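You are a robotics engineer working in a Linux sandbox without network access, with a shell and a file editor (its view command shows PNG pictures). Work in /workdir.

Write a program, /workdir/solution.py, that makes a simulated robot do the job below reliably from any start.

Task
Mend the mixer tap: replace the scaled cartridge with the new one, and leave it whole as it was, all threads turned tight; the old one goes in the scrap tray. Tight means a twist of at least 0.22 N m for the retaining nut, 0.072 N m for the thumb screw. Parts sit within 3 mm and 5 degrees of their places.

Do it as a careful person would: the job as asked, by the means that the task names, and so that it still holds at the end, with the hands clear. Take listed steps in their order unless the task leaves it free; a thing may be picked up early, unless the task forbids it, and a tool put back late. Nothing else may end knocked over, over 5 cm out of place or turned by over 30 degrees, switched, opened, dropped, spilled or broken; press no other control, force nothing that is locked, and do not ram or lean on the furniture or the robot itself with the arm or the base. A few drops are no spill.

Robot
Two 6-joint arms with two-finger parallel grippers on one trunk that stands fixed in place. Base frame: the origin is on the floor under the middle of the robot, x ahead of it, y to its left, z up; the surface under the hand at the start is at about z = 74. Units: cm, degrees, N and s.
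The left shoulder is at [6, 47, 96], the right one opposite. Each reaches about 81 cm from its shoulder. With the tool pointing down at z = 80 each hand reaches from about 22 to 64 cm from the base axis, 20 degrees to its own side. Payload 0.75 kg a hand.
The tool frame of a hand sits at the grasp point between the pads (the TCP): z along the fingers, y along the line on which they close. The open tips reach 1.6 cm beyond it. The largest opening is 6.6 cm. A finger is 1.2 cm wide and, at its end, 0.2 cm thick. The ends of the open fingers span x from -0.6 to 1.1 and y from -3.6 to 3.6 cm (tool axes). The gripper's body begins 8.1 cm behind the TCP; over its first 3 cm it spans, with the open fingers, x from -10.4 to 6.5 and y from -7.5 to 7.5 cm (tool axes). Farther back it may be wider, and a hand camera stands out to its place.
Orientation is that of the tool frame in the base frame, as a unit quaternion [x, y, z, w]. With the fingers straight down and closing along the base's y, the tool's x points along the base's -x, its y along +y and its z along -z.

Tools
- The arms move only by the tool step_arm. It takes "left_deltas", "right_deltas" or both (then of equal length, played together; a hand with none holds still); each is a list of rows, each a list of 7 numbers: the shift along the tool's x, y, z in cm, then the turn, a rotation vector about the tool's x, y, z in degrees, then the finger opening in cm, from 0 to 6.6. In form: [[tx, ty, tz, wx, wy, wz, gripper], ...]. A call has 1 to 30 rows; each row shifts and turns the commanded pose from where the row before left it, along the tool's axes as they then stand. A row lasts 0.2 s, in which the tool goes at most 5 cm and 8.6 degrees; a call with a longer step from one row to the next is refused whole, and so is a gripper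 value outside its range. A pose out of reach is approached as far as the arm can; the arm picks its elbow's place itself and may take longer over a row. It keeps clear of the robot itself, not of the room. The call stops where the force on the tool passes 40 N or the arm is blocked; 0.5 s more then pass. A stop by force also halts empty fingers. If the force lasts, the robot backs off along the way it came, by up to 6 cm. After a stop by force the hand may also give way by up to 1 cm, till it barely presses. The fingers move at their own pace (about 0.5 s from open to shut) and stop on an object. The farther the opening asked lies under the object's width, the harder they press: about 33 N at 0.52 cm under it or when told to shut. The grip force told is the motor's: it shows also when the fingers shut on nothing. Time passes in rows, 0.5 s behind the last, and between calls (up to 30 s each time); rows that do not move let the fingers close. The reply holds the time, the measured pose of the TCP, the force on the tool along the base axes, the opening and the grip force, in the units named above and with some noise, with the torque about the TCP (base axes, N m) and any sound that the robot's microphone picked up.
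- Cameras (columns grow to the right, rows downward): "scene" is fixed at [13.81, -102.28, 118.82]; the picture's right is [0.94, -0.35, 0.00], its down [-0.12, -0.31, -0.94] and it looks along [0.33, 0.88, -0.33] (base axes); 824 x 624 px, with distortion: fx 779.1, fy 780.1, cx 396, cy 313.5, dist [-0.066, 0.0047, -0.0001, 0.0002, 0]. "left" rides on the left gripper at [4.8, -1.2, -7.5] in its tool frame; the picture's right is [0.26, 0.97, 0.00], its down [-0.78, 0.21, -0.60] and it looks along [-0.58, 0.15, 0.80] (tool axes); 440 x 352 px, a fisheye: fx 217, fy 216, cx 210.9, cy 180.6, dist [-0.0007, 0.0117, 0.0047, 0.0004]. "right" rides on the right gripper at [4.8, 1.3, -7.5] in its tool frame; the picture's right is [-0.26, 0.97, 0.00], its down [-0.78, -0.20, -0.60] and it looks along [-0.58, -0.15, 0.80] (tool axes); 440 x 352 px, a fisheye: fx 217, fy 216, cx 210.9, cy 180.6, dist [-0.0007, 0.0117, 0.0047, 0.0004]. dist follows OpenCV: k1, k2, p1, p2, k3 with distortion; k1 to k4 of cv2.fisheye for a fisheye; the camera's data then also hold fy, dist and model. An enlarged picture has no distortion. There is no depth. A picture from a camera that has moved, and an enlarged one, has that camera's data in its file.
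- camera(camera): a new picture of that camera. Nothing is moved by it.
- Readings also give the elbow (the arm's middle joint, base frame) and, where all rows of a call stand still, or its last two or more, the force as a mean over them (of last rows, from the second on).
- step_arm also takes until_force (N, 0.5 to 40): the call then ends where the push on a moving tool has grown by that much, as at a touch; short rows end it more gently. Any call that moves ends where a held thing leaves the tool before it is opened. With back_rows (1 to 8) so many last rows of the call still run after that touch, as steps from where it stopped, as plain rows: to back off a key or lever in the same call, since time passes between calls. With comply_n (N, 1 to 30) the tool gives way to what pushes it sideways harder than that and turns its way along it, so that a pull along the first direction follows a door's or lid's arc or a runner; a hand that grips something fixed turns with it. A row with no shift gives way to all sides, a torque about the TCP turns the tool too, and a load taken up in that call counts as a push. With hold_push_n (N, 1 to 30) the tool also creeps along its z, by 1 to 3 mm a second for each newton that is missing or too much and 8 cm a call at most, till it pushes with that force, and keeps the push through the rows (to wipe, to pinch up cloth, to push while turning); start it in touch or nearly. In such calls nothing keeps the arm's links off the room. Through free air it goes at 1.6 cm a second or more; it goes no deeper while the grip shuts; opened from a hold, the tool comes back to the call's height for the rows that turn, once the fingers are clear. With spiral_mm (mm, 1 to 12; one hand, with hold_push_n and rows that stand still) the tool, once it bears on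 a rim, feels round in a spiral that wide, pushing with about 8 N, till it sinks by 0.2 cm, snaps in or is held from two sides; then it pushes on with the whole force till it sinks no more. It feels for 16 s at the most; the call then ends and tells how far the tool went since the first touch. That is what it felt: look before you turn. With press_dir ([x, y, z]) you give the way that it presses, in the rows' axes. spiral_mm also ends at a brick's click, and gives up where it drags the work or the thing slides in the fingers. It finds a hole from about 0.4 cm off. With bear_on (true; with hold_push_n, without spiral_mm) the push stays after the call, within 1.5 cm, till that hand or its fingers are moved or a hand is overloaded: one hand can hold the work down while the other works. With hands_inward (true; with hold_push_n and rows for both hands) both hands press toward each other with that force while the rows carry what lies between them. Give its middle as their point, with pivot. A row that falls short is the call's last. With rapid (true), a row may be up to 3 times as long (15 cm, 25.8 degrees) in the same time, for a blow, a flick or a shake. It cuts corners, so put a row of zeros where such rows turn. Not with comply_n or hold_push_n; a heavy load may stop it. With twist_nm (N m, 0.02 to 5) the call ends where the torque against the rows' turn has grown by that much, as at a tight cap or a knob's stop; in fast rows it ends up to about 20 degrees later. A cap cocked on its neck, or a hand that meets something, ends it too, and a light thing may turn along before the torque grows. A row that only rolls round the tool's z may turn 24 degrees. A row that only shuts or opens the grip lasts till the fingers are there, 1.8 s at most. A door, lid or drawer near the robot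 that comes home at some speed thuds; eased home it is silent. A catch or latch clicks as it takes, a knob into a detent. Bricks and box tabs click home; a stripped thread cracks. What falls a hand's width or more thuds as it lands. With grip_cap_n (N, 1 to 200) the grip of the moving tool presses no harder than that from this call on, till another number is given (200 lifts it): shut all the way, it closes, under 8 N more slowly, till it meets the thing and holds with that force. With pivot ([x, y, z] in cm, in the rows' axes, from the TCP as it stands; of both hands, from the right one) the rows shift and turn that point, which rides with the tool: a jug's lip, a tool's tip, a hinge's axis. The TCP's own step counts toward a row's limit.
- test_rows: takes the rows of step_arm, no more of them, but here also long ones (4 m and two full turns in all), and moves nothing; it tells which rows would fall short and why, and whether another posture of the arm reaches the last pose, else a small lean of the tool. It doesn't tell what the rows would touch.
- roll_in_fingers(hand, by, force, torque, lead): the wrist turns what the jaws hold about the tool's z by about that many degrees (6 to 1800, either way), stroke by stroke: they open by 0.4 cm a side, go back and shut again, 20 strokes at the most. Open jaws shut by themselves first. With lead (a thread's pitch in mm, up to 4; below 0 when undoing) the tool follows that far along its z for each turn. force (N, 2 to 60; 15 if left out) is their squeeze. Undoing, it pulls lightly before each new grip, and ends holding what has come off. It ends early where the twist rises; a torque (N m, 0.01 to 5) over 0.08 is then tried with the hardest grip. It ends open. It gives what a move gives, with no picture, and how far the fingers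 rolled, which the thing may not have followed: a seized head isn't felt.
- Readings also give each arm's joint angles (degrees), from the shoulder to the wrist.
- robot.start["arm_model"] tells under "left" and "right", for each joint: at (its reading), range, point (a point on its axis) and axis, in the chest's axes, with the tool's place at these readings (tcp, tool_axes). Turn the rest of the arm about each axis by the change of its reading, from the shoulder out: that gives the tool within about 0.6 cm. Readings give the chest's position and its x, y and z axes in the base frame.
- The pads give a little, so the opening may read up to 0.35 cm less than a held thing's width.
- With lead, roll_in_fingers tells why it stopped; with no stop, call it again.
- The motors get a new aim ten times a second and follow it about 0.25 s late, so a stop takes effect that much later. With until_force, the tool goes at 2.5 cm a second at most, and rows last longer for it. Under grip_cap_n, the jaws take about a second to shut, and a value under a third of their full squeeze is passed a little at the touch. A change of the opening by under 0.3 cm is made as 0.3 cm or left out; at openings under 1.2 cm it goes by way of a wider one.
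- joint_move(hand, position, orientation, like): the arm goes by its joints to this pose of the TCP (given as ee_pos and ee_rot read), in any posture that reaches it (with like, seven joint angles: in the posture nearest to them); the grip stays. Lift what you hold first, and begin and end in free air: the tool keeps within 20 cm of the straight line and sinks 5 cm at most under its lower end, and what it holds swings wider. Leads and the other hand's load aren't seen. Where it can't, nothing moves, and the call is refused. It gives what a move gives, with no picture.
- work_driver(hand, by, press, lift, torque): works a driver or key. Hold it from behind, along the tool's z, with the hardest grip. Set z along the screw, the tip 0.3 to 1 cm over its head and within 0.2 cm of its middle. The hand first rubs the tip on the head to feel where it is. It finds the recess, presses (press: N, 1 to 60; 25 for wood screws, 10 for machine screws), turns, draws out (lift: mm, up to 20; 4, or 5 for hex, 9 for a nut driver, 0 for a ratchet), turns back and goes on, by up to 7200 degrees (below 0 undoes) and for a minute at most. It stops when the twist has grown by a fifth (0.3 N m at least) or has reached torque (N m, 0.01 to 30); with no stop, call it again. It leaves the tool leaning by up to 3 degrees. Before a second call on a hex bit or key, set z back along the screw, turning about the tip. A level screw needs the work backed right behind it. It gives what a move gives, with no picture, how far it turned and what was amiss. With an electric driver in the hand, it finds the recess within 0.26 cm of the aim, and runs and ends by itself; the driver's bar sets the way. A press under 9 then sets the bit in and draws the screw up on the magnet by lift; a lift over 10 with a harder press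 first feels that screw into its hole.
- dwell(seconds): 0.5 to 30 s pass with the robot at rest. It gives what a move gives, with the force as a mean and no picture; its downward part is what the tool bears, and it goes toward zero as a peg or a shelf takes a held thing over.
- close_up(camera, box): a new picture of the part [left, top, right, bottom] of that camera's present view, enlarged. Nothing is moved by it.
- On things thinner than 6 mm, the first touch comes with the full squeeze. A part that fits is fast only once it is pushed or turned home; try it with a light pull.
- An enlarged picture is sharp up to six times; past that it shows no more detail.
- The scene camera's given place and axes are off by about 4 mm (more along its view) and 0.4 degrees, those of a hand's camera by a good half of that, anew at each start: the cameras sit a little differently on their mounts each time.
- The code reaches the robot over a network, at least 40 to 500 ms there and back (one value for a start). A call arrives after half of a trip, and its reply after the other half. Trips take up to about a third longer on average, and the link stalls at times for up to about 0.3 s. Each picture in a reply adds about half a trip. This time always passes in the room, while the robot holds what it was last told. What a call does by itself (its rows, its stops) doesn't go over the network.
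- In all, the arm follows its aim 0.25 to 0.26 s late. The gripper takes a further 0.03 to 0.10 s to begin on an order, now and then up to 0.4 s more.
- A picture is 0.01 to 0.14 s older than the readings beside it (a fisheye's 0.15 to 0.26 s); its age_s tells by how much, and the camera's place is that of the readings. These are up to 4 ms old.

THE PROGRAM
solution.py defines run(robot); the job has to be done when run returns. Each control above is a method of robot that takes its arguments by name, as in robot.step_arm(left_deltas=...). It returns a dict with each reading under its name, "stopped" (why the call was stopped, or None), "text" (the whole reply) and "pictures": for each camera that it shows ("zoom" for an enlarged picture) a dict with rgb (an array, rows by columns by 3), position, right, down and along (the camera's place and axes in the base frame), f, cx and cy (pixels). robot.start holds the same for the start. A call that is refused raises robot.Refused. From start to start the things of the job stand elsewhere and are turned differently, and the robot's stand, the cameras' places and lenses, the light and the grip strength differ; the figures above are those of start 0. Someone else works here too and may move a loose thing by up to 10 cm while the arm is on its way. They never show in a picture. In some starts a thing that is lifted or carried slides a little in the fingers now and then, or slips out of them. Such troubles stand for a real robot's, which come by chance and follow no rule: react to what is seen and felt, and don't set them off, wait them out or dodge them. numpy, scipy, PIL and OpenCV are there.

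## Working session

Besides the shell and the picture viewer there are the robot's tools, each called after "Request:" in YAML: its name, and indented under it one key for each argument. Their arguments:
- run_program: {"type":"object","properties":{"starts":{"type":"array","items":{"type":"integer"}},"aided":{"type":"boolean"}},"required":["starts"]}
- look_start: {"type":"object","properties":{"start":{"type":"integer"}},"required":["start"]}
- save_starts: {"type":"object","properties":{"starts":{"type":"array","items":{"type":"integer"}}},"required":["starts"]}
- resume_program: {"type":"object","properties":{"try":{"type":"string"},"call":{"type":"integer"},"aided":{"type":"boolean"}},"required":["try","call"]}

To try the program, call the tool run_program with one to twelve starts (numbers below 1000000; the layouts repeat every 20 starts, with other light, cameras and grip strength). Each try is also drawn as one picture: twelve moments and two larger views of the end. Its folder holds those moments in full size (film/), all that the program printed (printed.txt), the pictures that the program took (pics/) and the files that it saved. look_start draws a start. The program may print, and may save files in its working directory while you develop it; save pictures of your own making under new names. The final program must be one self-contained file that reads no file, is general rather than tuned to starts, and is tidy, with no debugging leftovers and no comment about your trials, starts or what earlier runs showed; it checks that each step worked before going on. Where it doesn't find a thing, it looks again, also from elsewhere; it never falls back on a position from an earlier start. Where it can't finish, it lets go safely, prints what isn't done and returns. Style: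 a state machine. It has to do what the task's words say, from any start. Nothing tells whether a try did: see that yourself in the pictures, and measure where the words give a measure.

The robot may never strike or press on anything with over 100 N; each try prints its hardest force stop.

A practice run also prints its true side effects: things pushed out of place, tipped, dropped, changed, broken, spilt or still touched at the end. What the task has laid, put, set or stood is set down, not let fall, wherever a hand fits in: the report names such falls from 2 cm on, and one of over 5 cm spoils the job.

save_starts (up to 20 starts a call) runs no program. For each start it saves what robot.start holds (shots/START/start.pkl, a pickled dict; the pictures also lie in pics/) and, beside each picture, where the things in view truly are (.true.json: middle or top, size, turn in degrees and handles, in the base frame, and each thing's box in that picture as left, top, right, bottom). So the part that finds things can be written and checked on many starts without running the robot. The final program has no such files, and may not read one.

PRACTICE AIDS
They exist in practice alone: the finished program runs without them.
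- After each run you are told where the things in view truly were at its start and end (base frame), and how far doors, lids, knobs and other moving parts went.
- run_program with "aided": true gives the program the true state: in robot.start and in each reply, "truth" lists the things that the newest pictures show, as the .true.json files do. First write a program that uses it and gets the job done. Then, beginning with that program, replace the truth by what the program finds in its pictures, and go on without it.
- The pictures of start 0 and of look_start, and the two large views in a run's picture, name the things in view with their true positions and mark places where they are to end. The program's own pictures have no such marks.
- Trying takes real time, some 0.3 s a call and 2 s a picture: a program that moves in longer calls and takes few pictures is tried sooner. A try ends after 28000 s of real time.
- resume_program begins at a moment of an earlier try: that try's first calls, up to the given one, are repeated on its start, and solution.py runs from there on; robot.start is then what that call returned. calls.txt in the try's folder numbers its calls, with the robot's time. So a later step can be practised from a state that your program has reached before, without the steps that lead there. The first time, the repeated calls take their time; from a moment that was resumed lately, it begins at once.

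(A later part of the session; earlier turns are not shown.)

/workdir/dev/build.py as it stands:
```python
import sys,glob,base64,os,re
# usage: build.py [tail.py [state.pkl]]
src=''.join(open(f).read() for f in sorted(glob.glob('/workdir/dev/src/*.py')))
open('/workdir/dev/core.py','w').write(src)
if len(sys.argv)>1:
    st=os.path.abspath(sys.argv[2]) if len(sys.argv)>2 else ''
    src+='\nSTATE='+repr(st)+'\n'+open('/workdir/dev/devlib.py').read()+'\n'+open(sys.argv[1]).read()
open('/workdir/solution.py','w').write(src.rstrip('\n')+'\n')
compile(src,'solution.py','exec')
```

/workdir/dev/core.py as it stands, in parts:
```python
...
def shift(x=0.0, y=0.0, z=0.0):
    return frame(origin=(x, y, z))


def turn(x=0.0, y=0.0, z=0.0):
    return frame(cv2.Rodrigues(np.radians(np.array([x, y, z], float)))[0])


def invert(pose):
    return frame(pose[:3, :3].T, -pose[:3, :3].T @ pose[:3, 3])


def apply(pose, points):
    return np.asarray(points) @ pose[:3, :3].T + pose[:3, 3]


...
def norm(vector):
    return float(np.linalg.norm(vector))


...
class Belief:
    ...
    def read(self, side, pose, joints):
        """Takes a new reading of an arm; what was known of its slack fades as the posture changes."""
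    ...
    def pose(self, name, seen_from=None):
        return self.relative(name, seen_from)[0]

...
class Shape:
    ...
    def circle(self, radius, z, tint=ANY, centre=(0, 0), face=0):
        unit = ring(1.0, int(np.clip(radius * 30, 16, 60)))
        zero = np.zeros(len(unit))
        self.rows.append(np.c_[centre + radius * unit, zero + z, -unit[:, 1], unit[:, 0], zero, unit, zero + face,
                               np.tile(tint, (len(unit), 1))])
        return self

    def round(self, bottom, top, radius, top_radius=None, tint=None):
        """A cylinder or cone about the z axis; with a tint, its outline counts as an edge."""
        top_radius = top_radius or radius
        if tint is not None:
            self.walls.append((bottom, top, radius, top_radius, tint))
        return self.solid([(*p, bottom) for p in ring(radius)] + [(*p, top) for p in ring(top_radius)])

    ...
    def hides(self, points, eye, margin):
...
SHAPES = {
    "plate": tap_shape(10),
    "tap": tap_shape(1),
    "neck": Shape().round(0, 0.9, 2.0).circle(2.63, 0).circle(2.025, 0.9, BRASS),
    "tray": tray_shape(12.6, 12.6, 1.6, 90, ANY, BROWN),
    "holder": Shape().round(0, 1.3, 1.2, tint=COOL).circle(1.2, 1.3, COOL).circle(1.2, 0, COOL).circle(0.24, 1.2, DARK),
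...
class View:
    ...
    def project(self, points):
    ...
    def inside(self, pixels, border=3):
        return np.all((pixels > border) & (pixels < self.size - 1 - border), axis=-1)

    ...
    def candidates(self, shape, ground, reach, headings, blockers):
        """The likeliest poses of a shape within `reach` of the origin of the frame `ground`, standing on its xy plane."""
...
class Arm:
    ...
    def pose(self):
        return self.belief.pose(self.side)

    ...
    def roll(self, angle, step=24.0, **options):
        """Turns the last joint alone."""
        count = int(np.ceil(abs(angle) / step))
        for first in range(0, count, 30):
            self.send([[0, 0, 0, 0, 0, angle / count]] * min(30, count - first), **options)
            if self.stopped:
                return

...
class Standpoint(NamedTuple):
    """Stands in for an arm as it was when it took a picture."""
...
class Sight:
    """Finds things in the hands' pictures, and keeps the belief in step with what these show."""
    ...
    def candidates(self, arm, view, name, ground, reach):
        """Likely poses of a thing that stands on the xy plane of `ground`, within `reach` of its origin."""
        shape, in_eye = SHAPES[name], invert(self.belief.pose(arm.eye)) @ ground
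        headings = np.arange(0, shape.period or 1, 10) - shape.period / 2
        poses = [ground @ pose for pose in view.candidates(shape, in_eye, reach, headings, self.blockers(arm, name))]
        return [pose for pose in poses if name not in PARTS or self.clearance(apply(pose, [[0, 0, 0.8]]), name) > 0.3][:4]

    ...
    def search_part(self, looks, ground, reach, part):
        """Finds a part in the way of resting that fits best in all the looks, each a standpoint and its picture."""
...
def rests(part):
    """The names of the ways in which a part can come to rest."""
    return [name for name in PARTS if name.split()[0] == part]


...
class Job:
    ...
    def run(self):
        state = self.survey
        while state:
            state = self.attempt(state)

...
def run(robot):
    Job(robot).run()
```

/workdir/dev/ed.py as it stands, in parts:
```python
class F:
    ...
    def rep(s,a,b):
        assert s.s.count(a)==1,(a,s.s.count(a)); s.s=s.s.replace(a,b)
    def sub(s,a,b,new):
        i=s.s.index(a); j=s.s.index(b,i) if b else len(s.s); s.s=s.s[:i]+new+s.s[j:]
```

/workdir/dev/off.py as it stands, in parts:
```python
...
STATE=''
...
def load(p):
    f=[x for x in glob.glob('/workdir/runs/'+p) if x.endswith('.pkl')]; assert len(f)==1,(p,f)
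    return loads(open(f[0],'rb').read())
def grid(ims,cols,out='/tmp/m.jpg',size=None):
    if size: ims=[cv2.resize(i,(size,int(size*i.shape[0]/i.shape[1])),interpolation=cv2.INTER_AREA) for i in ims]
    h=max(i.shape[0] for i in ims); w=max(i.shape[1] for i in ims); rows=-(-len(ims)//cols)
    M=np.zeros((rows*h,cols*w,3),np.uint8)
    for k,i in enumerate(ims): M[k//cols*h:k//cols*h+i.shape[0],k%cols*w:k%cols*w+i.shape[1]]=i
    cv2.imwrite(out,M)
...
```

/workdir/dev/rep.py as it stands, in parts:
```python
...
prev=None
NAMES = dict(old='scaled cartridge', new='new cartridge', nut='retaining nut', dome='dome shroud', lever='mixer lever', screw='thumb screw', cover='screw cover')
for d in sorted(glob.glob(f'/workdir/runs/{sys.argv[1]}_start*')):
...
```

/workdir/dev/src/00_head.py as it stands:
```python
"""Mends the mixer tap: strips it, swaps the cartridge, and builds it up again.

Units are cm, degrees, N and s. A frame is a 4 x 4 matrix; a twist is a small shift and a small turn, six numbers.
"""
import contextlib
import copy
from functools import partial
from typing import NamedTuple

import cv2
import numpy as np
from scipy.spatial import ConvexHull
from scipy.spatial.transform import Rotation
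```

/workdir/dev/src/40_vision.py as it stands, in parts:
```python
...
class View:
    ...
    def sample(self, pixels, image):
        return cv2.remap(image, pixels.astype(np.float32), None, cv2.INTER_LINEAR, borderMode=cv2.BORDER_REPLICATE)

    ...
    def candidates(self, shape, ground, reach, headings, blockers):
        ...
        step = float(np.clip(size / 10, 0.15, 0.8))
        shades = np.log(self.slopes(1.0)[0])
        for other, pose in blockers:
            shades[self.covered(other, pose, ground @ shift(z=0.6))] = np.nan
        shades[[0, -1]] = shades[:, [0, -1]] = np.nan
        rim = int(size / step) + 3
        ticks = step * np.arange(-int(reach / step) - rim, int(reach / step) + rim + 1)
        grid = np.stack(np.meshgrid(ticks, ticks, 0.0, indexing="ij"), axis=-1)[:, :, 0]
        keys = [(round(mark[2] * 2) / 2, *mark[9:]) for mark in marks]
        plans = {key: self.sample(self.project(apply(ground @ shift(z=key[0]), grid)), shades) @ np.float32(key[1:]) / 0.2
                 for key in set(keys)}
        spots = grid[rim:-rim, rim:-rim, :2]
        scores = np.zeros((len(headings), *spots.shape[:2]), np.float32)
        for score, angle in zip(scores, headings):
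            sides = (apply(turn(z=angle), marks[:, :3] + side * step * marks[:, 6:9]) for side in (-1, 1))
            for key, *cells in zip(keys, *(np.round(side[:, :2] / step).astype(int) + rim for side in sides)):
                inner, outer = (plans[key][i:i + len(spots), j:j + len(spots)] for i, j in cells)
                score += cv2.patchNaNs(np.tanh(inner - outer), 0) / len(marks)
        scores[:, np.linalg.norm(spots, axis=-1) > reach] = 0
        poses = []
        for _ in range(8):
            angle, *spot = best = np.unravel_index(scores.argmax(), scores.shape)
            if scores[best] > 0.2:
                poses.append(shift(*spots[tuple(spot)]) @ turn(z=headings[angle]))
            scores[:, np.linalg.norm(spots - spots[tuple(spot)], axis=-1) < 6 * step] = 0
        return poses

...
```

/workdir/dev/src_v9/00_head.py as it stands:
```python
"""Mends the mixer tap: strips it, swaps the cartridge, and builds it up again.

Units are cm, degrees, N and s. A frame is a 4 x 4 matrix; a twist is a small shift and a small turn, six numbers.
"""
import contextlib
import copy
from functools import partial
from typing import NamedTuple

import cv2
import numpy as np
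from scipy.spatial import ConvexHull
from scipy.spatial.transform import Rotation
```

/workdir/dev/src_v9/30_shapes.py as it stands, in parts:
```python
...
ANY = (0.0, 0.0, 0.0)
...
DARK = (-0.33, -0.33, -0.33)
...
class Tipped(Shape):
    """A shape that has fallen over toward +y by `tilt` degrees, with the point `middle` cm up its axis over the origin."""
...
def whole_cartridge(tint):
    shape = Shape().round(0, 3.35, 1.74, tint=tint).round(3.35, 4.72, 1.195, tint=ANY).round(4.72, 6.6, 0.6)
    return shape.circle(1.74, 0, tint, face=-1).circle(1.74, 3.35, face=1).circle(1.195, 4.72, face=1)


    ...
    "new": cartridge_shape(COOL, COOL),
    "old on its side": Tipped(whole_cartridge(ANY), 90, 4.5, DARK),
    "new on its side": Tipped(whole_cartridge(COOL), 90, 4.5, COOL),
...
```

```bash
cd /workdir/dev; cat > raw.py <<'E'
# raw.py out cols size part run/ n n n ... : raw pictures with the true centre marked
exec(open('off.py').read())
NAMES = dict(old='scaled cartridge', new='new cartridge', nut='retaining nut', dome='dome shroud', lever='mixer lever', screw='thumb screw', cover='screw cover')
ims=[]
for a in sys.argv[4:]:
    if a in NAMES: part=a; continue
    if 'start' in a: run=a; continue
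    lo,_,hi=a.partition('-')
    for n in range(int(lo),int(hi or lo)+1):
        if not os.path.exists(f'/workdir/runs/{run}/{n:03d}.pkl'): continue
        d=load(f'{run}/{n:03d}.pkl'); v=d['view']; im=np.ascontiguousarray(v.rgb[:,:,::-1])
        t=d['truth'][NAMES[part]]; px=v.project(apply(invert(d['belief'].pose(d['side']+' eye')),np.array(t['centre'])))
        cv2.circle(im,tuple(int(x) for x in np.clip(px,0,440)),3,(0,255,0),-1); cv2.putText(im,f'{run[9:]}/{n}',(5,22),0,.7,(0,255,255),2); ims.append(im)
grid(ims,int(sys.argv[2]),sys.argv[1],int(sys.argv[3]))
E
python3 raw.py /tmp/m.jpg 6 300 lever 031_start74 194-222 old 031_start61 543-556 031_start62 692-702
```

```text
(no output)
```

View /tmp/m.jpg

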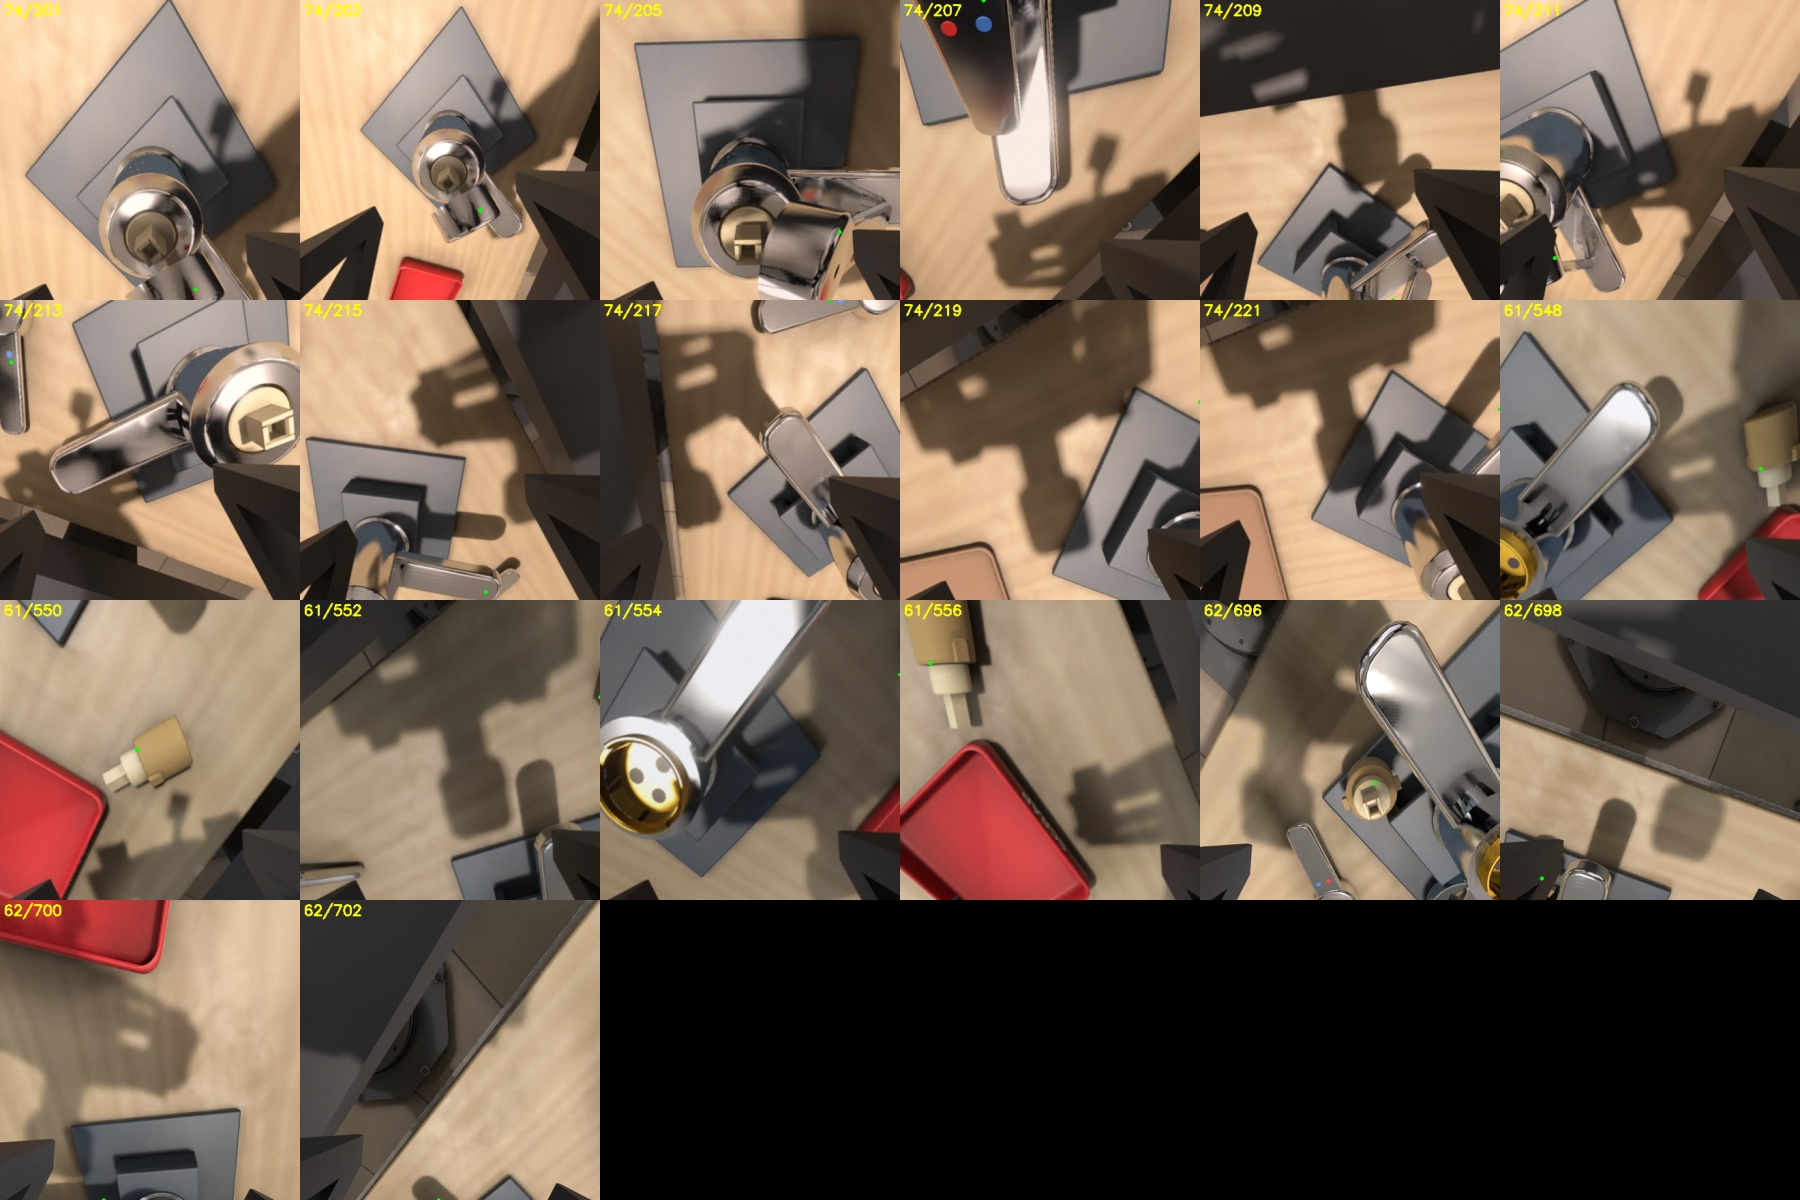

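```bash
cd /workdir/dev; cat > ds.py <<'E'
exec(open('off.py').read())
import re,json
NAMES = dict(old='scaled cartridge', new='new cartridge', nut='retaining nut', dome='dome shroud', lever='mixer lever', screw='thumb screw', cover='screw cover')
out=[]
for d in sorted(glob.glob(f'/workdir/runs/{sys.argv[1]}_start*')):
    run=d.split('/')[-1]; L=[(int(l[1:].split()[0]),l.split('] ',1)[1].rstrip()) for l in open(d+'/log.txt') if l.startswith('[')]
    part=None; spans=[]; cur=None
    for n,l in L:
        m=re.match(r'!! SETBACK the (\w+)',l)
        if m and m.group(1) in NAMES: part=m.group(1)
        if l.startswith('== STATE'):
            if cur: spans.append((*cur,n)); cur=None
            if 'retrieve' in l: cur=('hunt',part,n)
        elif l.startswith('identify'):
            if cur: spans.append((*cur,n))
            part=l.split()[2]; cur=('ident',part,n)
        elif l.startswith('  identify'):
            spans.append((*cur,n)); cur=('hunt',part,n)
    seen={}
    for kind,part,a,b in spans:
        prev=None
        for n in range(a+1,b+1):
            if not os.path.exists(f'{d}/{n:03d}.pkl'): continue
            D=load(f'{run}/{n:03d}.pkl'); v=D['view']; B=D['belief']; t=D['truth'].get(NAMES[part])
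            if not t or any(x.split()[0]==part for x in D['things']): continue
            eye=B.pose(D['side']+' eye'); c=np.array(t['centre']); px=v.project(apply(invert(eye),c))
            vis=bool(v.inside(px,25)) and not any(SHAPES[o].hides(apply(invert(B.pose(o)),c[None]+(0,0,.3)),apply(invert(B.pose(o)),eye[:3,3]),0)[0] for o in D['things'])
            if kind=='hunt' and abs(eye[2,3]-101.5)>3: continue
            mid=v.pose  # ground point at the middle of the picture
            ray=eye[:3,:3]@np.r_[(v.size/2-v.centre)/v.focus,1]; spot=eye[:3,3]+ray*(75.2-eye[2,3])/ray[2]
            out.append(dict(run=run,n=n,kind=kind,part=part,prev=prev,centre=t['centre'],tilt=t['tilt'],yaw=t['yaw'],vis=vis,spot=spot.round(1).tolist())); prev=n
json.dump(out,open(f'ds_{sys.argv[1]}.json','w'))
from collections import Counter
print(Counter((o['kind'],o['part'],o['vis']) for o in out))
E
python3 ds.py 031; python3 - <<'E'
import json
D=json.load(open('/workdir/dev/ds_031.json'))
from collections import defaultdict
g=defaultdict(list)
for o in D: g[(o['run'][9:],o['part'],tuple(o['centre']),o['tilt'])].append(('H' if o['kind']=='hunt' else 'I')+str(o['n'])+('' if o['vis'] else '-'))
for k,v in g.items(): print(k,' '.join([x for x in v if x[-1]!='-'][:8]),'(%d unseen)'%sum(x[-1]=='-' for x in v))
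E
```

```text
Counter({('hunt', 'dome', False): 265, ('hunt', 'old', False): 125, ('ident', 'lever', False): 87, ('hunt', 'dome', True): 72, ('hunt', 'nut', False): 56, ('hunt', 'screw', False): 54, ('hunt', 'old', True): 49, ('hunt', 'lever', False): 34, ('hunt', 'nut', True): 31, ('ident', 'nut', True): 31, ('ident', 'screw', True): 30, ('ident', 'old', True): 28, ('hunt', 'screw', True): 25, ('ident', 'lever', True): 24, ('hunt', 'new', True): 21, ('hunt', 'lever', True): 16, ('ident', 'dome', True): 16, ('ident', 'new', True): 16, ('ident', 'cover', True): 14, ('hunt', 'cover', True): 6, ('hunt', 'new', False): 4, ('ident', 'old', False): 1, ('ident', 'new', False): 1})
('61', 'screw', (44.3, -22.9, 75.4), 56) H112 I114 I116 I118 (0 unseen)
('61', 'lever', (27.6, -33.3, 75.6), 90) H153 (29 unseen)
('61', 'dome', (41.7, -35.2, 75.4), 0) H301 I303 I305 (0 unseen)
('61', 'nut', (40.1, -30.2, 76.4), 90) H357 H361 H363 H385 H389 H391 H414 H418 (42 unseen)
('61', 'old', (28.1, -2.0, 75.8), 90) H548 H550 H556 H571 H573 H579 H595 H597 (24 unseen)
('62', 'screw', (46.7, -18.6, 74.9), 180) H149 I151 I153 (0 unseen)
('62', 'screw', (38.0, -37.9, 75.2), 90) I186 I188 (0 unseen)
('62', 'screw', (37.7, -37.6, 75.3), 0) I379 I381 (0 unseen)
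('62', 'lever', (35.6, -12.2, 75.5), 0) H439 I441 I443 (0 unseen)
('62', 'dome', (46.2, -5.7, 76.1), 180) H475 H551 H576 (45 unseen)
('62', 'nut', (45.9, -11.7, 74.8), 180) H669 I671 I673 (0 unseen)
('62', 'old', (33.5, -4.0, 78.1), 0) H696 H698 H712 I714 I716 (2 unseen)
('63', 'screw', (47.2, -23.4, 74.9), 180) H117 H119 H123 I125 I127 (1 unseen)
('63', 'screw', (40.3, -42.7, 75.2), 90) I163 I165 (0 unseen)
('63', 'lever', (43.3, -37.1, 75.9), 0) H239 H241 I243 I245 H260 I262 I264 (0 unseen)
('63', 'dome', (44.3, -39.2, 78.0), 1) H289 H291 H295 H318 H320 H324 H347 H349 (42 unseen)
('63', 'nut', (36.0, -28.2, 74.8), 180) H507 I509 I511 I513 I515 I517 (0 unseen)
('63', 'old', (35.3, 9.2, 75.8), 90) H547 H549 H553 H568 I570 I572 I574 I576 (3 unseen)
('66', 'lever', (38.5, -23.7, 75.5), 0) H143 I145 I147 (0 unseen)
('66', 'dome', (39.5, -24.2, 77.7), 3) H172 H174 H178 H202 H204 H208 H230 H232 (42 unseen)
('66', 'nut', (52.9, -18.0, 74.8), 180) H401 I403 I405 I407 I409 I411 H414 I416 (8 unseen)
('66', 'old', (34.4, 6.0, 75.8), 90) H479 I481 I483 I485 I487 (0 unseen)
('69', 'new', (36.8, -25.2, 75.8), 90) H43 I45 I47 (0 unseen)
('69', 'cover', (45.1, -38.5, 75.1), 180) H133 I135 I137 (0 unseen)
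('69', 'lever', (42.8, -37.7, 75.9), 0) H238 I240 I242 (0 unseen)
('69', 'nut', (42.7, -24.9, 74.8), 180) H319 I321 I323 (0 unseen)
('69', 'old', (35.5, -7.4, 85.6), 82) H350 I352 I356 I358 I360 H378 H387 H415 (40 unseen)
('71', 'cover', (43.0, -41.0, 75.1), 0) H47 I49 I51 (0 unseen)
('71', 'screw', (40.0, -35.5, 74.8), 90) H118 I120 I122 (0 unseen)
('71', 'new', (51.2, -72.0, 1.8), 90) H175 H177 H179 H181 H183 H185 H187 H189 (2 unseen)
('71', 'screw', (-18.6, -93.4, 0.8), 90) H254 H264 H284 H294 H314 H324 H343 H353 (49 unseen)
('71', 'cover', (20.7, -62.1, 75.1), 0) I457 I459 (0 unseen)
('71', 'lever', (32.4, -36.2, 75.1), 23) H486 I488 I490 (0 unseen)
('71', 'dome', (21.0, -55.0, 75.7), 180) H520 I522 I524 I527 I529 I531 H542 H553 (22 unseen)
('71', 'old', (40.6, -7.1, 75.8), 90) H729 I731 I733 (0 unseen)
('72', 'cover', (37.3, -27.4, 75.2), 90) H45 H47 I49 I51 I53 I55 (0 unseen)
('72', 'screw', (56.3, -20.5, 74.8), 90) H130 I132 I134 I136 (4 unseen)
('72', 'screw', (34.3, -51.5, 75.2), 90) I173 I175 (0 unseen)
('72', 'screw', (36.1, -50.5, 75.3), 0) I338 I340 (0 unseen)
('72', 'lever', (36.0, -28.5, 75.5), 16) H411 I413 I415 (0 unseen)
('72', 'nut', (35.1, -24.5, 76.2), 17) H492 H494 H498 I500 I502 I504 (1 unseen)
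('72', 'old', (43.8, 9.2, 75.8), 90) H534 H540 H555 H561 H577 H583 I587 I589 (11 unseen)
('73', 'new', (38.5, -13.8, 75.8), 90) I51 I53 (3 unseen)
('73', 'new', (42.5, -33.7, 77.7), 0) H95 I97 I99 (0 unseen)
('73', 'screw', (45.9, -9.5, 74.9), 180) H197 I199 I201 (0 unseen)
('73', 'lever', (40.4, -13.8, 75.5), 0) H265 I267 I269 (0 unseen)
('73', 'dome', (41.1, -17.8, 76.3), 25) H298 H300 H304 H327 H329 H333 H355 H357 (42 unseen)
('73', 'old', (31.7, -5.2, 78.1), 0) H553 H565 I567 I569 (1 unseen)
('74', 'cover', (39.6, -28.6, 75.1), 0) H60 I62 I64 (0 unseen)
('74', 'screw', (41.8, -13.4, 74.9), 180) H135 I137 I139 (0 unseen)
('74', 'lever', (32.1, 4.2, 88.3), 62) H202 H205 I211 (3 unseen)
('74', 'lever', (31.1, 15.7, 75.5), 0) H265 I416 (89 unseen)
('74', 'dome', (38.9, -25.7, 75.7), 0) H471 I473 I475 (0 unseen)
('74', 'nut', (35.7, -6.8, 75.6), 0) H537 H541 I543 I545 (1 unseen)
('74', 'old', (24.8, -14.2, 77.3), 0) H573 I575 I577 (0 unseen)
('75', 'new', (43.1, -38.1, 77.7), 0) H44 I46 I48 (0 unseen)
('75', 'lever', (38.1, -37.0, 75.9), 0) H173 I175 I177 (0 unseen)
('75', 'dome', (38.3, -32.4, 76.4), 27) H204 I206 I208 (0 unseen)
('75', 'nut', (36.9, -28.1, 75.3), 14) H255 I257 I259 (0 unseen)
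('75', 'old', (38.9, -7.3, 75.7), 90) H286 H292 H308 H314 H331 I333 I335 (10 unseen)
('75', 'old', (41.5, -11.2, 76.0), 86)  (35 unseen)
('76', 'cover', (38.0, -20.5, 75.5), 0) H47 I49 I51 (0 unseen)
('76', 'screw', (41.6, -21.9, 74.8), 90) H116 I118 I120 (0 unseen)
('76', 'lever', (30.7, -28.3, 75.5), 0) H185 I187 I189 (0 unseen)
('76', 'dome', (38.2, -14.5, 89.6), 43)  (72 unseen)
('76', 'nut', (38.1, -13.1, 87.5), 0)  (2 unseen)
('77', 'new', (50.4, -20.0, 75.8), 90) H48 I50 I52 (0 unseen)
('77', 'new', (38.7, -36.7, 77.7), 0) H97 I99 I101 (0 unseen)
('77', 'screw', (47.8, -24.7, 74.8), 90) H194 I196 I198 (0 unseen)
('77', 'lever', (45.7, -39.4, 75.9), 0) H261 I263 I265 (0 unseen)
('77', 'nut', (44.4, -25.2, 75.3), 167) H348 I350 I352 (2 unseen)
('77', 'old', (40.5, 9.0, 75.8), 90) H384 I386 I388 (0 unseen)
```

```bash
cd /workdir; python3 dev/build.py; cd dev; cat > ev.py <<'E'
exec(open('off.py').read())
import json,time
cv2.setNumThreads(1)
DS=sum((json.load(open(f)) for f in sorted(glob.glob('ds_*.json'))),[])
def centre(name,pose):
    s=SHAPES[name]; w=getattr(s,'whole',s); c=(w.corners.max(0)+w.corners.min(0))/2
    return apply(pose@s.rest,c)
def setup(o):
    D=load(f"{o['run']}/{o['n']:03d}.pkl"); B=D['belief']; s=Sight(B); s.things=set(D['things'])
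    A=Standpoint(D['side'],D['side']+' eye',D['width']); looks=[(A,D['view'])]
    if o['kind']=='ident' and o['prev']: looks.append((Standpoint('past','past eye',D['width']),load(f"{o['run']}/{o['prev']:03d}.pkl")['view']))
    if o['kind']=='hunt': ground,reach=shift(*o['spot'][:2],74.2),16
    else:
        g=shift(*o['spot'][:2],74); 
        on=any(b in B.local and np.all(np.abs((invert(B.pose(b))@g)[:2,3])<SHAPES[b].corners[:,:2].max(0)) for b in('tray','scrap','tap'))
        ground,reach=g@shift(z=.4*on)@turn(z=200),5
    return s,looks,ground,reach
def run(o,keep=None):
    s,looks,ground,reach=setup(o); res=[]; best0=s.best
    def best(trials,least):
        def w(t):
            def g():
                r=t(); name=t.args[0]; P=s.belief.pose(name); res.append((float(r),name,norm((centre(name,P)-o['centre'])[:2]),norm((centre(name,t.args[1])-o['centre'])[:2]),P,np.degrees(np.arccos(np.clip((P@SHAPES[name].rest)[2,2],-1,1))))); return r
            return g
        return best0([w(t) for t in trials],least)
    s.best=best; t0=time.time(); ok=s.search_part(looks,ground,reach,o['part'])
    good=lambda r: r[2]<2.2 and abs(r[5]-o['tilt'])<20
    T=max([r for r in res if good(r)],default=None,key=lambda r:r[0]); F=max([r for r in res if not good(r)],default=None,key=lambda r:r[0])
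    f=lambda r: '-' if r is None else '%.2f %s d%.1f t%.0f'%(r[0],r[1][len(o['part']):].strip(),r[2],r[5])
    top=max(res,key=lambda r:r[0]) if res else None
    verdict='none' if not ok else 'OK' if good(top) else 'near' if top[2]<3.5 else 'FALSE'
    print(f"{o['run'][9:]}/{o['n']} {o['kind']} {o['part']} t{o['tilt']} {'' if o['vis'] else 'unseen'} {verdict:5s} true: {f(T)} | other: {f(F)} | {len(res)} {time.time()-t0:.0f}s",flush=True)
    return verdict,s,looks,res
def pick(kind,parts,vis=True,per=3):
    seen={}; out=[]
    for o in DS:
        if o['kind']==kind and o['part'] in parts and o['vis']==vis and 73<o['centre'][2]<78.5 and (kind=='hunt' or o['prev']) and not (o['part']=='dome' and o['centre'][2]>77):
            k=(o['run'],o['part'],tuple(o['centre'])); seen[k]=seen.get(k,0)+1
            if seen[k]<=per: out.append(o)
    return out
if __name__=='__main__' and len(sys.argv)>2:
    from collections import Counter
    print(Counter(run(o)[0] for o in pick(sys.argv[1],sys.argv[2].split(','),*(eval(a) for a in sys.argv[3:]))))
E
(python3 ev.py hunt old,new > /tmp/a.txt &  python3 ev.py ident old,new > /tmp/b.txt; wait); cat /tmp/a.txt /tmp/b.txt
```

```text
61/548 hunt old t90  none  true: 0.00 on its side d2.1 t90 | other: 0.00 on its side d7.1 t90 | 8 9s
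61/550 hunt old t90  none  true: - | other: 0.00 on its side d10.8 t90 | 8 8s
61/556 hunt old t90  none  true: - | other: 0.00 on its side d14.9 t90 | 8 9s
62/696 hunt old t0  OK    true: 0.59  d0.5 t1 | other: 0.00 on its side d1.4 t90 | 8 8s
62/698 hunt old t0  none  true: - | other: 0.00 on its side d12.4 t90 | 8 10s
62/712 hunt old t0  OK    true: 0.80  d0.5 t2 | other: 0.00 on its side d9.6 t90 | 8 10s
63/547 hunt old t90  near  true: - | other: 0.58 on its side d2.7 t90 | 8 9s
63/549 hunt old t90  none  true: - | other: 0.00 on its side d15.4 t90 | 8 9s
63/553 hunt old t90  none  true: - | other: 0.00 on its side d3.7 t90 | 8 8s
66/479 hunt old t90  OK    true: 0.75 on its side d0.9 t91 | other: 0.00 on its side d4.3 t90 | 8 8s
69/43 hunt new t90  OK    true: 0.75 on its side d0.9 t91 | other: 0.41 on its side d4.1 t84 | 8 7s
71/729 hunt old t90  OK    true: 0.78 on its side d0.5 t92 | other: 0.00 on its side d10.3 t90 | 8 7s
72/534 hunt old t90  none  true: - | other: 0.00 on its side d11.1 t90 | 8 9s
72/540 hunt old t90  none  true: - | other: 0.00 on its side d7.1 t90 | 8 9s
72/555 hunt old t90  none  true: - | other: 0.00 on its side d10.9 t90 | 8 8s
73/95 hunt new t0  OK    true: 0.62  d0.3 t0 | other: 0.00 on its side d1.4 t90 | 8 9s
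73/553 hunt old t0  OK    true: 0.76  d1.0 t4 | other: 0.43 on its side d11.3 t87 | 8 10s
73/565 hunt old t0  none  true: 0.00  d1.9 t0 | other: 0.00 on its side d10.5 t90 | 8 8s
74/573 hunt old t0  OK    true: 0.56  d0.2 t2 | other: 0.00 on its side d2.2 t90 | 8 8s
75/44 hunt new t0  OK    true: 0.83  d0.5 t0 | other: 0.00 on its side d1.8 t90 | 8 9s
75/286 hunt old t90  none  true: 0.00 on its side d1.1 t90 | other: 0.00 on its side d4.1 t90 | 8 10s
75/292 hunt old t90  none  true: 0.00 on its side d1.7 t90 | other: 0.00 on its side d2.4 t90 | 8 9s
75/308 hunt old t90  none  true: - | other: 0.00 on its side d4.5 t90 | 8 8s
77/48 hunt new t90  OK    true: 0.70 on its side d1.0 t90 | other: 0.00  d1.4 t0 | 8 9s
77/97 hunt new t0  OK    true: 0.70  d0.6 t0 | other: 0.00 on its side d1.6 t90 | 8 9s
77/384 hunt old t90  none  true: - | other: 0.00 on its side d9.3 t90 | 8 10s
Counter({'none': 14, 'OK': 11, 'near': 1})
62/716 ident old t0  OK    true: 0.67  d0.9 t1 | other: 0.00 on its side d1.9 t90 | 8 13s
63/572 ident old t90  near  true: 0.00 on its side d1.7 t90 | other: 0.59 on its side d2.7 t91 | 8 15s
63/574 ident old t90  none  true: - | other: 0.00 on its side d2.3 t90 | 8 15s
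63/576 ident old t90  none  true: - | other: 0.00 on its side d2.4 t90 | 8 18s
66/483 ident old t90  near  true: 0.00 on its side d1.4 t90 | other: 0.51 on its side d3.3 t92 | 8 16s
66/485 ident old t90  none  true: - | other: 0.00 on its side d3.1 t90 | 8 16s
66/487 ident old t90  OK    true: 0.74 on its side d0.2 t87 | other: 0.00 on its side d2.4 t90 | 8 14s
69/47 ident new t90  OK    true: 0.65 on its side d0.8 t86 | other: 0.00 on its side d2.5 t90 | 8 14s
71/733 ident old t90  none  true: -0.00 on its side d1.0 t93 | other: 0.00 on its side d2.4 t90 | 8 15s
72/589 ident old t90  none  true: 0.00 on its side d1.1 t90 | other: 0.00 on its side d4.1 t90 | 8 18s
72/591 ident old t90  none  true: 0.00 on its side d1.2 t90 | other: 0.00 on its side d3.4 t90 | 8 18s
72/593 ident old t90  none  true: 0.00 on its side d1.9 t90 | other: 0.00 on its side d2.7 t90 | 8 19s
73/53 ident new t90  OK    true: 0.69 on its side d0.3 t91 | other: 0.00  d1.9 t0 | 8 16s
73/99 ident new t0  OK    true: 0.66  d0.3 t0 | other: 0.00 on its side d0.6 t90 | 8 14s
73/569 ident old t0  OK    true: 0.74  d1.6 t1 | other: 0.00 on its side d4.6 t90 | 8 15s
74/577 ident old t0  OK    true: 0.57  d1.0 t1 | other: 0.00 on its side d2.4 t90 | 8 16s
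75/48 ident new t0  OK    true: 0.87  d0.5 t0 | other: 0.00 on its side d0.4 t90 | 8 12s
75/335 ident old t90  none  true: - | other: 0.00 on its side d4.5 t90 | 8 15s
77/52 ident new t90  OK    true: 0.79 on its side d1.5 t91 | other: 0.00 on its side d6.9 t90 | 8 15s
77/101 ident new t0  OK    true: 0.80  d0.7 t0 | other: 0.00 on its side d1.2 t90 | 8 14s
77/388 ident old t90  OK    true: 0.68 on its side d0.3 t90 | other: 0.00 on its side d2.5 t90 | 8 17s
Counter({'OK': 11, 'none': 8, 'near': 2})
```

```bash
cd /workdir/dev; python3 - <<'E'
from ed import F
with F('src/00_head.py') as f:
    f.rep('from functools import partial','from functools import cache, partial')
with F('src/40_vision.py') as f:
    f.sub('''        keys = [(round(mark[2] * 2) / 2''','''        scores[:, np.linalg.norm(spots, axis=-1) > reach] = 0''','''
        @cache
        def slopes(level):
            plan = self.sample(self.project(apply(ground @ shift(z=level), grid)), shades)
            return [np.roll(plan, -1, axis) - np.roll(plan, 1, axis) for axis in (0, 1)]

        @cache
        def response(level, facing, *tint):
            """How much each place looks like an edge at that height whose outside is `facing` that way."""
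            (by_x, by_y), (cos, sin) = slopes(level), np.float32(turn(z=facing)[:2, 0])
            across, along = by_x * cos + by_y * sin, by_y * cos - by_x * sin
            plain = np.subtract(*(np.linalg.norm(slope, axis=-1) for slope in (across, along))) / 0.12
            return cv2.patchNaNs(np.tanh(across @ np.float32(tint) / -0.2 if any(tint) else plain), 0)
        spots = grid[rim:-rim, rim:-rim, :2]
        scores = np.zeros((len(headings), *spots.shape[:2]), np.float32)
        facings = np.degrees(np.arctan2(marks[:, 7], marks[:, 6]))
        for score, angle in zip(scores, headings):
            cells = np.round(apply(turn(z=angle), marks[:, :3])[:, :2] / step).astype(int) + rim
            for mark, facing, (i, j) in zip(marks, facings + angle, cells):
                plan = response(round(mark[2] * 2) / 2, round(facing / 15) % 24 * 15, *mark[9:])
                score += plan[i:i + len(spots), j:j + len(spots)] / len(marks)
''')
with F('src/30_shapes.py') as f:
    f.rep('Tipped(whole_cartridge(ANY), 90, 4.5, DARK)','Tipped(whole_cartridge(ANY), 90, 4.5, ANY)')
E
cd ..; python3 dev/build.py; cd dev; (python3 ev.py hunt old,new > /tmp/a.txt &  python3 ev.py ident old,new > /tmp/b.txt; wait); cat /tmp/a.txt /tmp/b.txt
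```

```text
61/548 hunt old t90  OK    true: 0.72 on its side d1.0 t92 | other: 0.00 on its side d4.2 t90 | 8 9s
61/550 hunt old t90  none  true: - | other: 0.00 on its side d10.9 t90 | 8 7s
61/556 hunt old t90  none  true: - | other: 0.00 on its side d15.0 t90 | 8 7s
62/696 hunt old t0  OK    true: 0.66  d0.5 t1 | other: 0.00 on its side d6.8 t90 | 8 8s
62/698 hunt old t0  none  true: - | other: 0.00 on its side d14.5 t90 | 8 9s
62/712 hunt old t0  OK    true: 0.59  d0.5 t1 | other: 0.00 on its side d2.8 t90 | 8 8s
63/547 hunt old t90  near  true: - | other: 0.66 on its side d2.8 t90 | 8 7s
63/549 hunt old t90  none  true: - | other: 0.00 on its side d15.7 t90 | 8 9s
63/553 hunt old t90  OK    true: 0.76 on its side d0.7 t90 | other: 0.00 on its side d2.9 t90 | 8 7s
66/479 hunt old t90  OK    true: 0.79 on its side d0.9 t91 | other: 0.00 on its side d3.6 t90 | 8 8s
69/43 hunt new t90  OK    true: 0.72 on its side d0.9 t91 | other: 0.46 on its side d4.1 t83 | 8 8s
71/729 hunt old t90  OK    true: 0.79 on its side d0.5 t92 | other: 0.00 on its side d10.0 t90 | 8 7s
72/534 hunt old t90  OK    true: 0.75 on its side d0.3 t87 | other: 0.00 on its side d12.8 t90 | 8 9s
72/540 hunt old t90  none  true: 0.00 on its side d1.3 t90 | other: 0.00 on its side d5.7 t90 | 8 9s
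72/555 hunt old t90  OK    true: 0.71 on its side d0.3 t87 | other: 0.00 on its side d12.6 t90 | 8 7s
73/95 hunt new t0  OK    true: 0.59  d0.3 t1 | other: 0.00 on its side d1.6 t90 | 8 8s
73/553 hunt old t0  none  true: 0.00  d2.2 t0 | other: 0.00 on its side d6.1 t90 | 8 10s
73/565 hunt old t0  none  true: 0.00  d2.1 t0 | other: 0.00 on its side d6.6 t90 | 8 8s
74/573 hunt old t0  OK    true: 0.52  d0.2 t4 | other: 0.00 on its side d1.6 t90 | 8 9s
75/44 hunt new t0  OK    true: 0.78  d0.5 t0 | other: 0.00 on its side d0.2 t90 | 8 8s
75/286 hunt old t90  OK    true: 0.64 on its side d0.6 t86 | other: 0.00 on its side d7.0 t90 | 8 9s
75/292 hunt old t90  OK    true: 0.75 on its side d0.8 t92 | other: 0.53 on its side d3.6 t94 | 8 9s
75/308 hunt old t90  none  true: - | other: 0.00 on its side d6.5 t90 | 8 8s
77/48 hunt new t90  OK    true: 0.68 on its side d1.0 t90 | other: 0.42 on its side d2.3 t88 | 8 6s
77/97 hunt new t0  OK    true: 0.76  d0.6 t0 | other: 0.00 on its side d1.0 t90 | 8 8s
77/384 hunt old t90  none  true: - | other: 0.00 on its side d9.7 t90 | 8 7s
Counter({'OK': 16, 'none': 9, 'near': 1})
62/716 ident old t0  OK    true: 0.57  d0.9 t1 | other: 0.00 on its side d6.1 t90 | 8 14s
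63/572 ident old t90  none  true: 0.00 on its side d2.1 t90 | other: 0.00 on its side d6.3 t90 | 8 16s
63/574 ident old t90  none  true: - | other: 0.00 on its side d2.2 t90 | 8 14s
63/576 ident old t90  none  true: 0.00 on its side d1.6 t90 | other: 0.00 on its side d2.4 t90 | 8 17s
66/483 ident old t90  none  true: 0.00 on its side d1.4 t90 | other: 0.00 on its side d2.5 t90 | 8 17s
66/485 ident old t90  none  true: - | other: 0.00 on its side d2.3 t90 | 8 16s
66/487 ident old t90  OK    true: 0.75 on its side d0.2 t88 | other: 0.00 on its side d2.2 t90 | 8 16s
69/47 ident new t90  OK    true: 0.65 on its side d0.8 t86 | other: 0.00 on its side d2.5 t90 | 8 13s
71/733 ident old t90  OK    true: 0.73 on its side d0.2 t92 | other: 0.00 on its side d2.4 t90 | 8 14s
72/589 ident old t90  FALSE true: 0.00 on its side d1.0 t90 | other: 0.59 on its side d4.4 t91 | 8 16s
72/591 ident old t90  none  true: - | other: 0.00 on its side d3.8 t90 | 8 18s
72/593 ident old t90  none  true: -0.05 on its side d1.5 t81 | other: 0.00 on its side d2.9 t90 | 8 16s
73/53 ident new t90  OK    true: 0.65 on its side d0.3 t91 | other: 0.00 on its side d2.2 t90 | 8 14s
73/99 ident new t0  OK    true: 0.65  d0.3 t0 | other: 0.00 on its side d0.9 t90 | 8 11s
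73/569 ident old t0  OK    true: 0.55  d1.6 t2 | other: 0.00 on its side d5.1 t90 | 8 10s
74/577 ident old t0  none  true: 0.00  d1.6 t0 | other: 0.00 on its side d2.1 t90 | 8 12s
75/48 ident new t0  OK    true: 0.88  d0.5 t0 | other: 0.00 on its side d0.7 t90 | 8 8s
75/335 ident old t90  none  true: -0.00 on its side d0.7 t91 | other: 0.00 on its side d4.7 t90 | 8 11s
77/52 ident new t90  OK    true: 0.79 on its side d1.5 t91 | other: 0.50 on its side d3.1 t91 | 8 9s
77/101 ident new t0  OK    true: 0.62  d0.5 t0 | other: 0.00 on its side d1.5 t90 | 8 8s
77/388 ident old t90  OK    true: 0.70 on its side d0.3 t90 | other: 0.00 on its side d7.3 t90 | 8 10s
Counter({'OK': 11, 'none': 9, 'FALSE': 1})
```

```bash
cd /workdir/dev; cat > vis.py <<'E'
import sys
args=sys.argv[1:]; sys.argv=sys.argv[:1]
exec(open('ev.py').read())
ims=[]
for a in args:
    o=next(o for o in DS if f"{o['run'][9:]}/{o['n']}"==a); s,looks,ground,reach=setup(o); A,v=looks[0]
    im=np.ascontiguousarray(v.rgb[:,:,::-1]); E=invert(s.belief.pose(A.eye))
    for name in rests(o['part']):
        if name=='screw' or abs(np.degrees(np.arccos(SHAPES[name].rest[2,2]))-o['tilt'])>40: continue
        for P,c in zip(s.candidates(A,v,name,ground,reach),[(0,255,0),(0,255,255),(0,128,255),(0,0,255)]):
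            for u in v.project(apply(E@P,np.vstack(SHAPES[name].marks)[:,:3])): cv2.circle(im,tuple(int(x) for x in u),1,c,-1)
    cv2.putText(im,a,(5,22),0,.7,(255,255,0),2); ims.append(im)
grid(ims,4,'/tmp/m.jpg')
E
python3 vis.py 61/550 77/384 75/335 72/591 73/553 74/577 73/99 63/576 72/540 66/483 73/569 62/716
```

```text
(no output)
```

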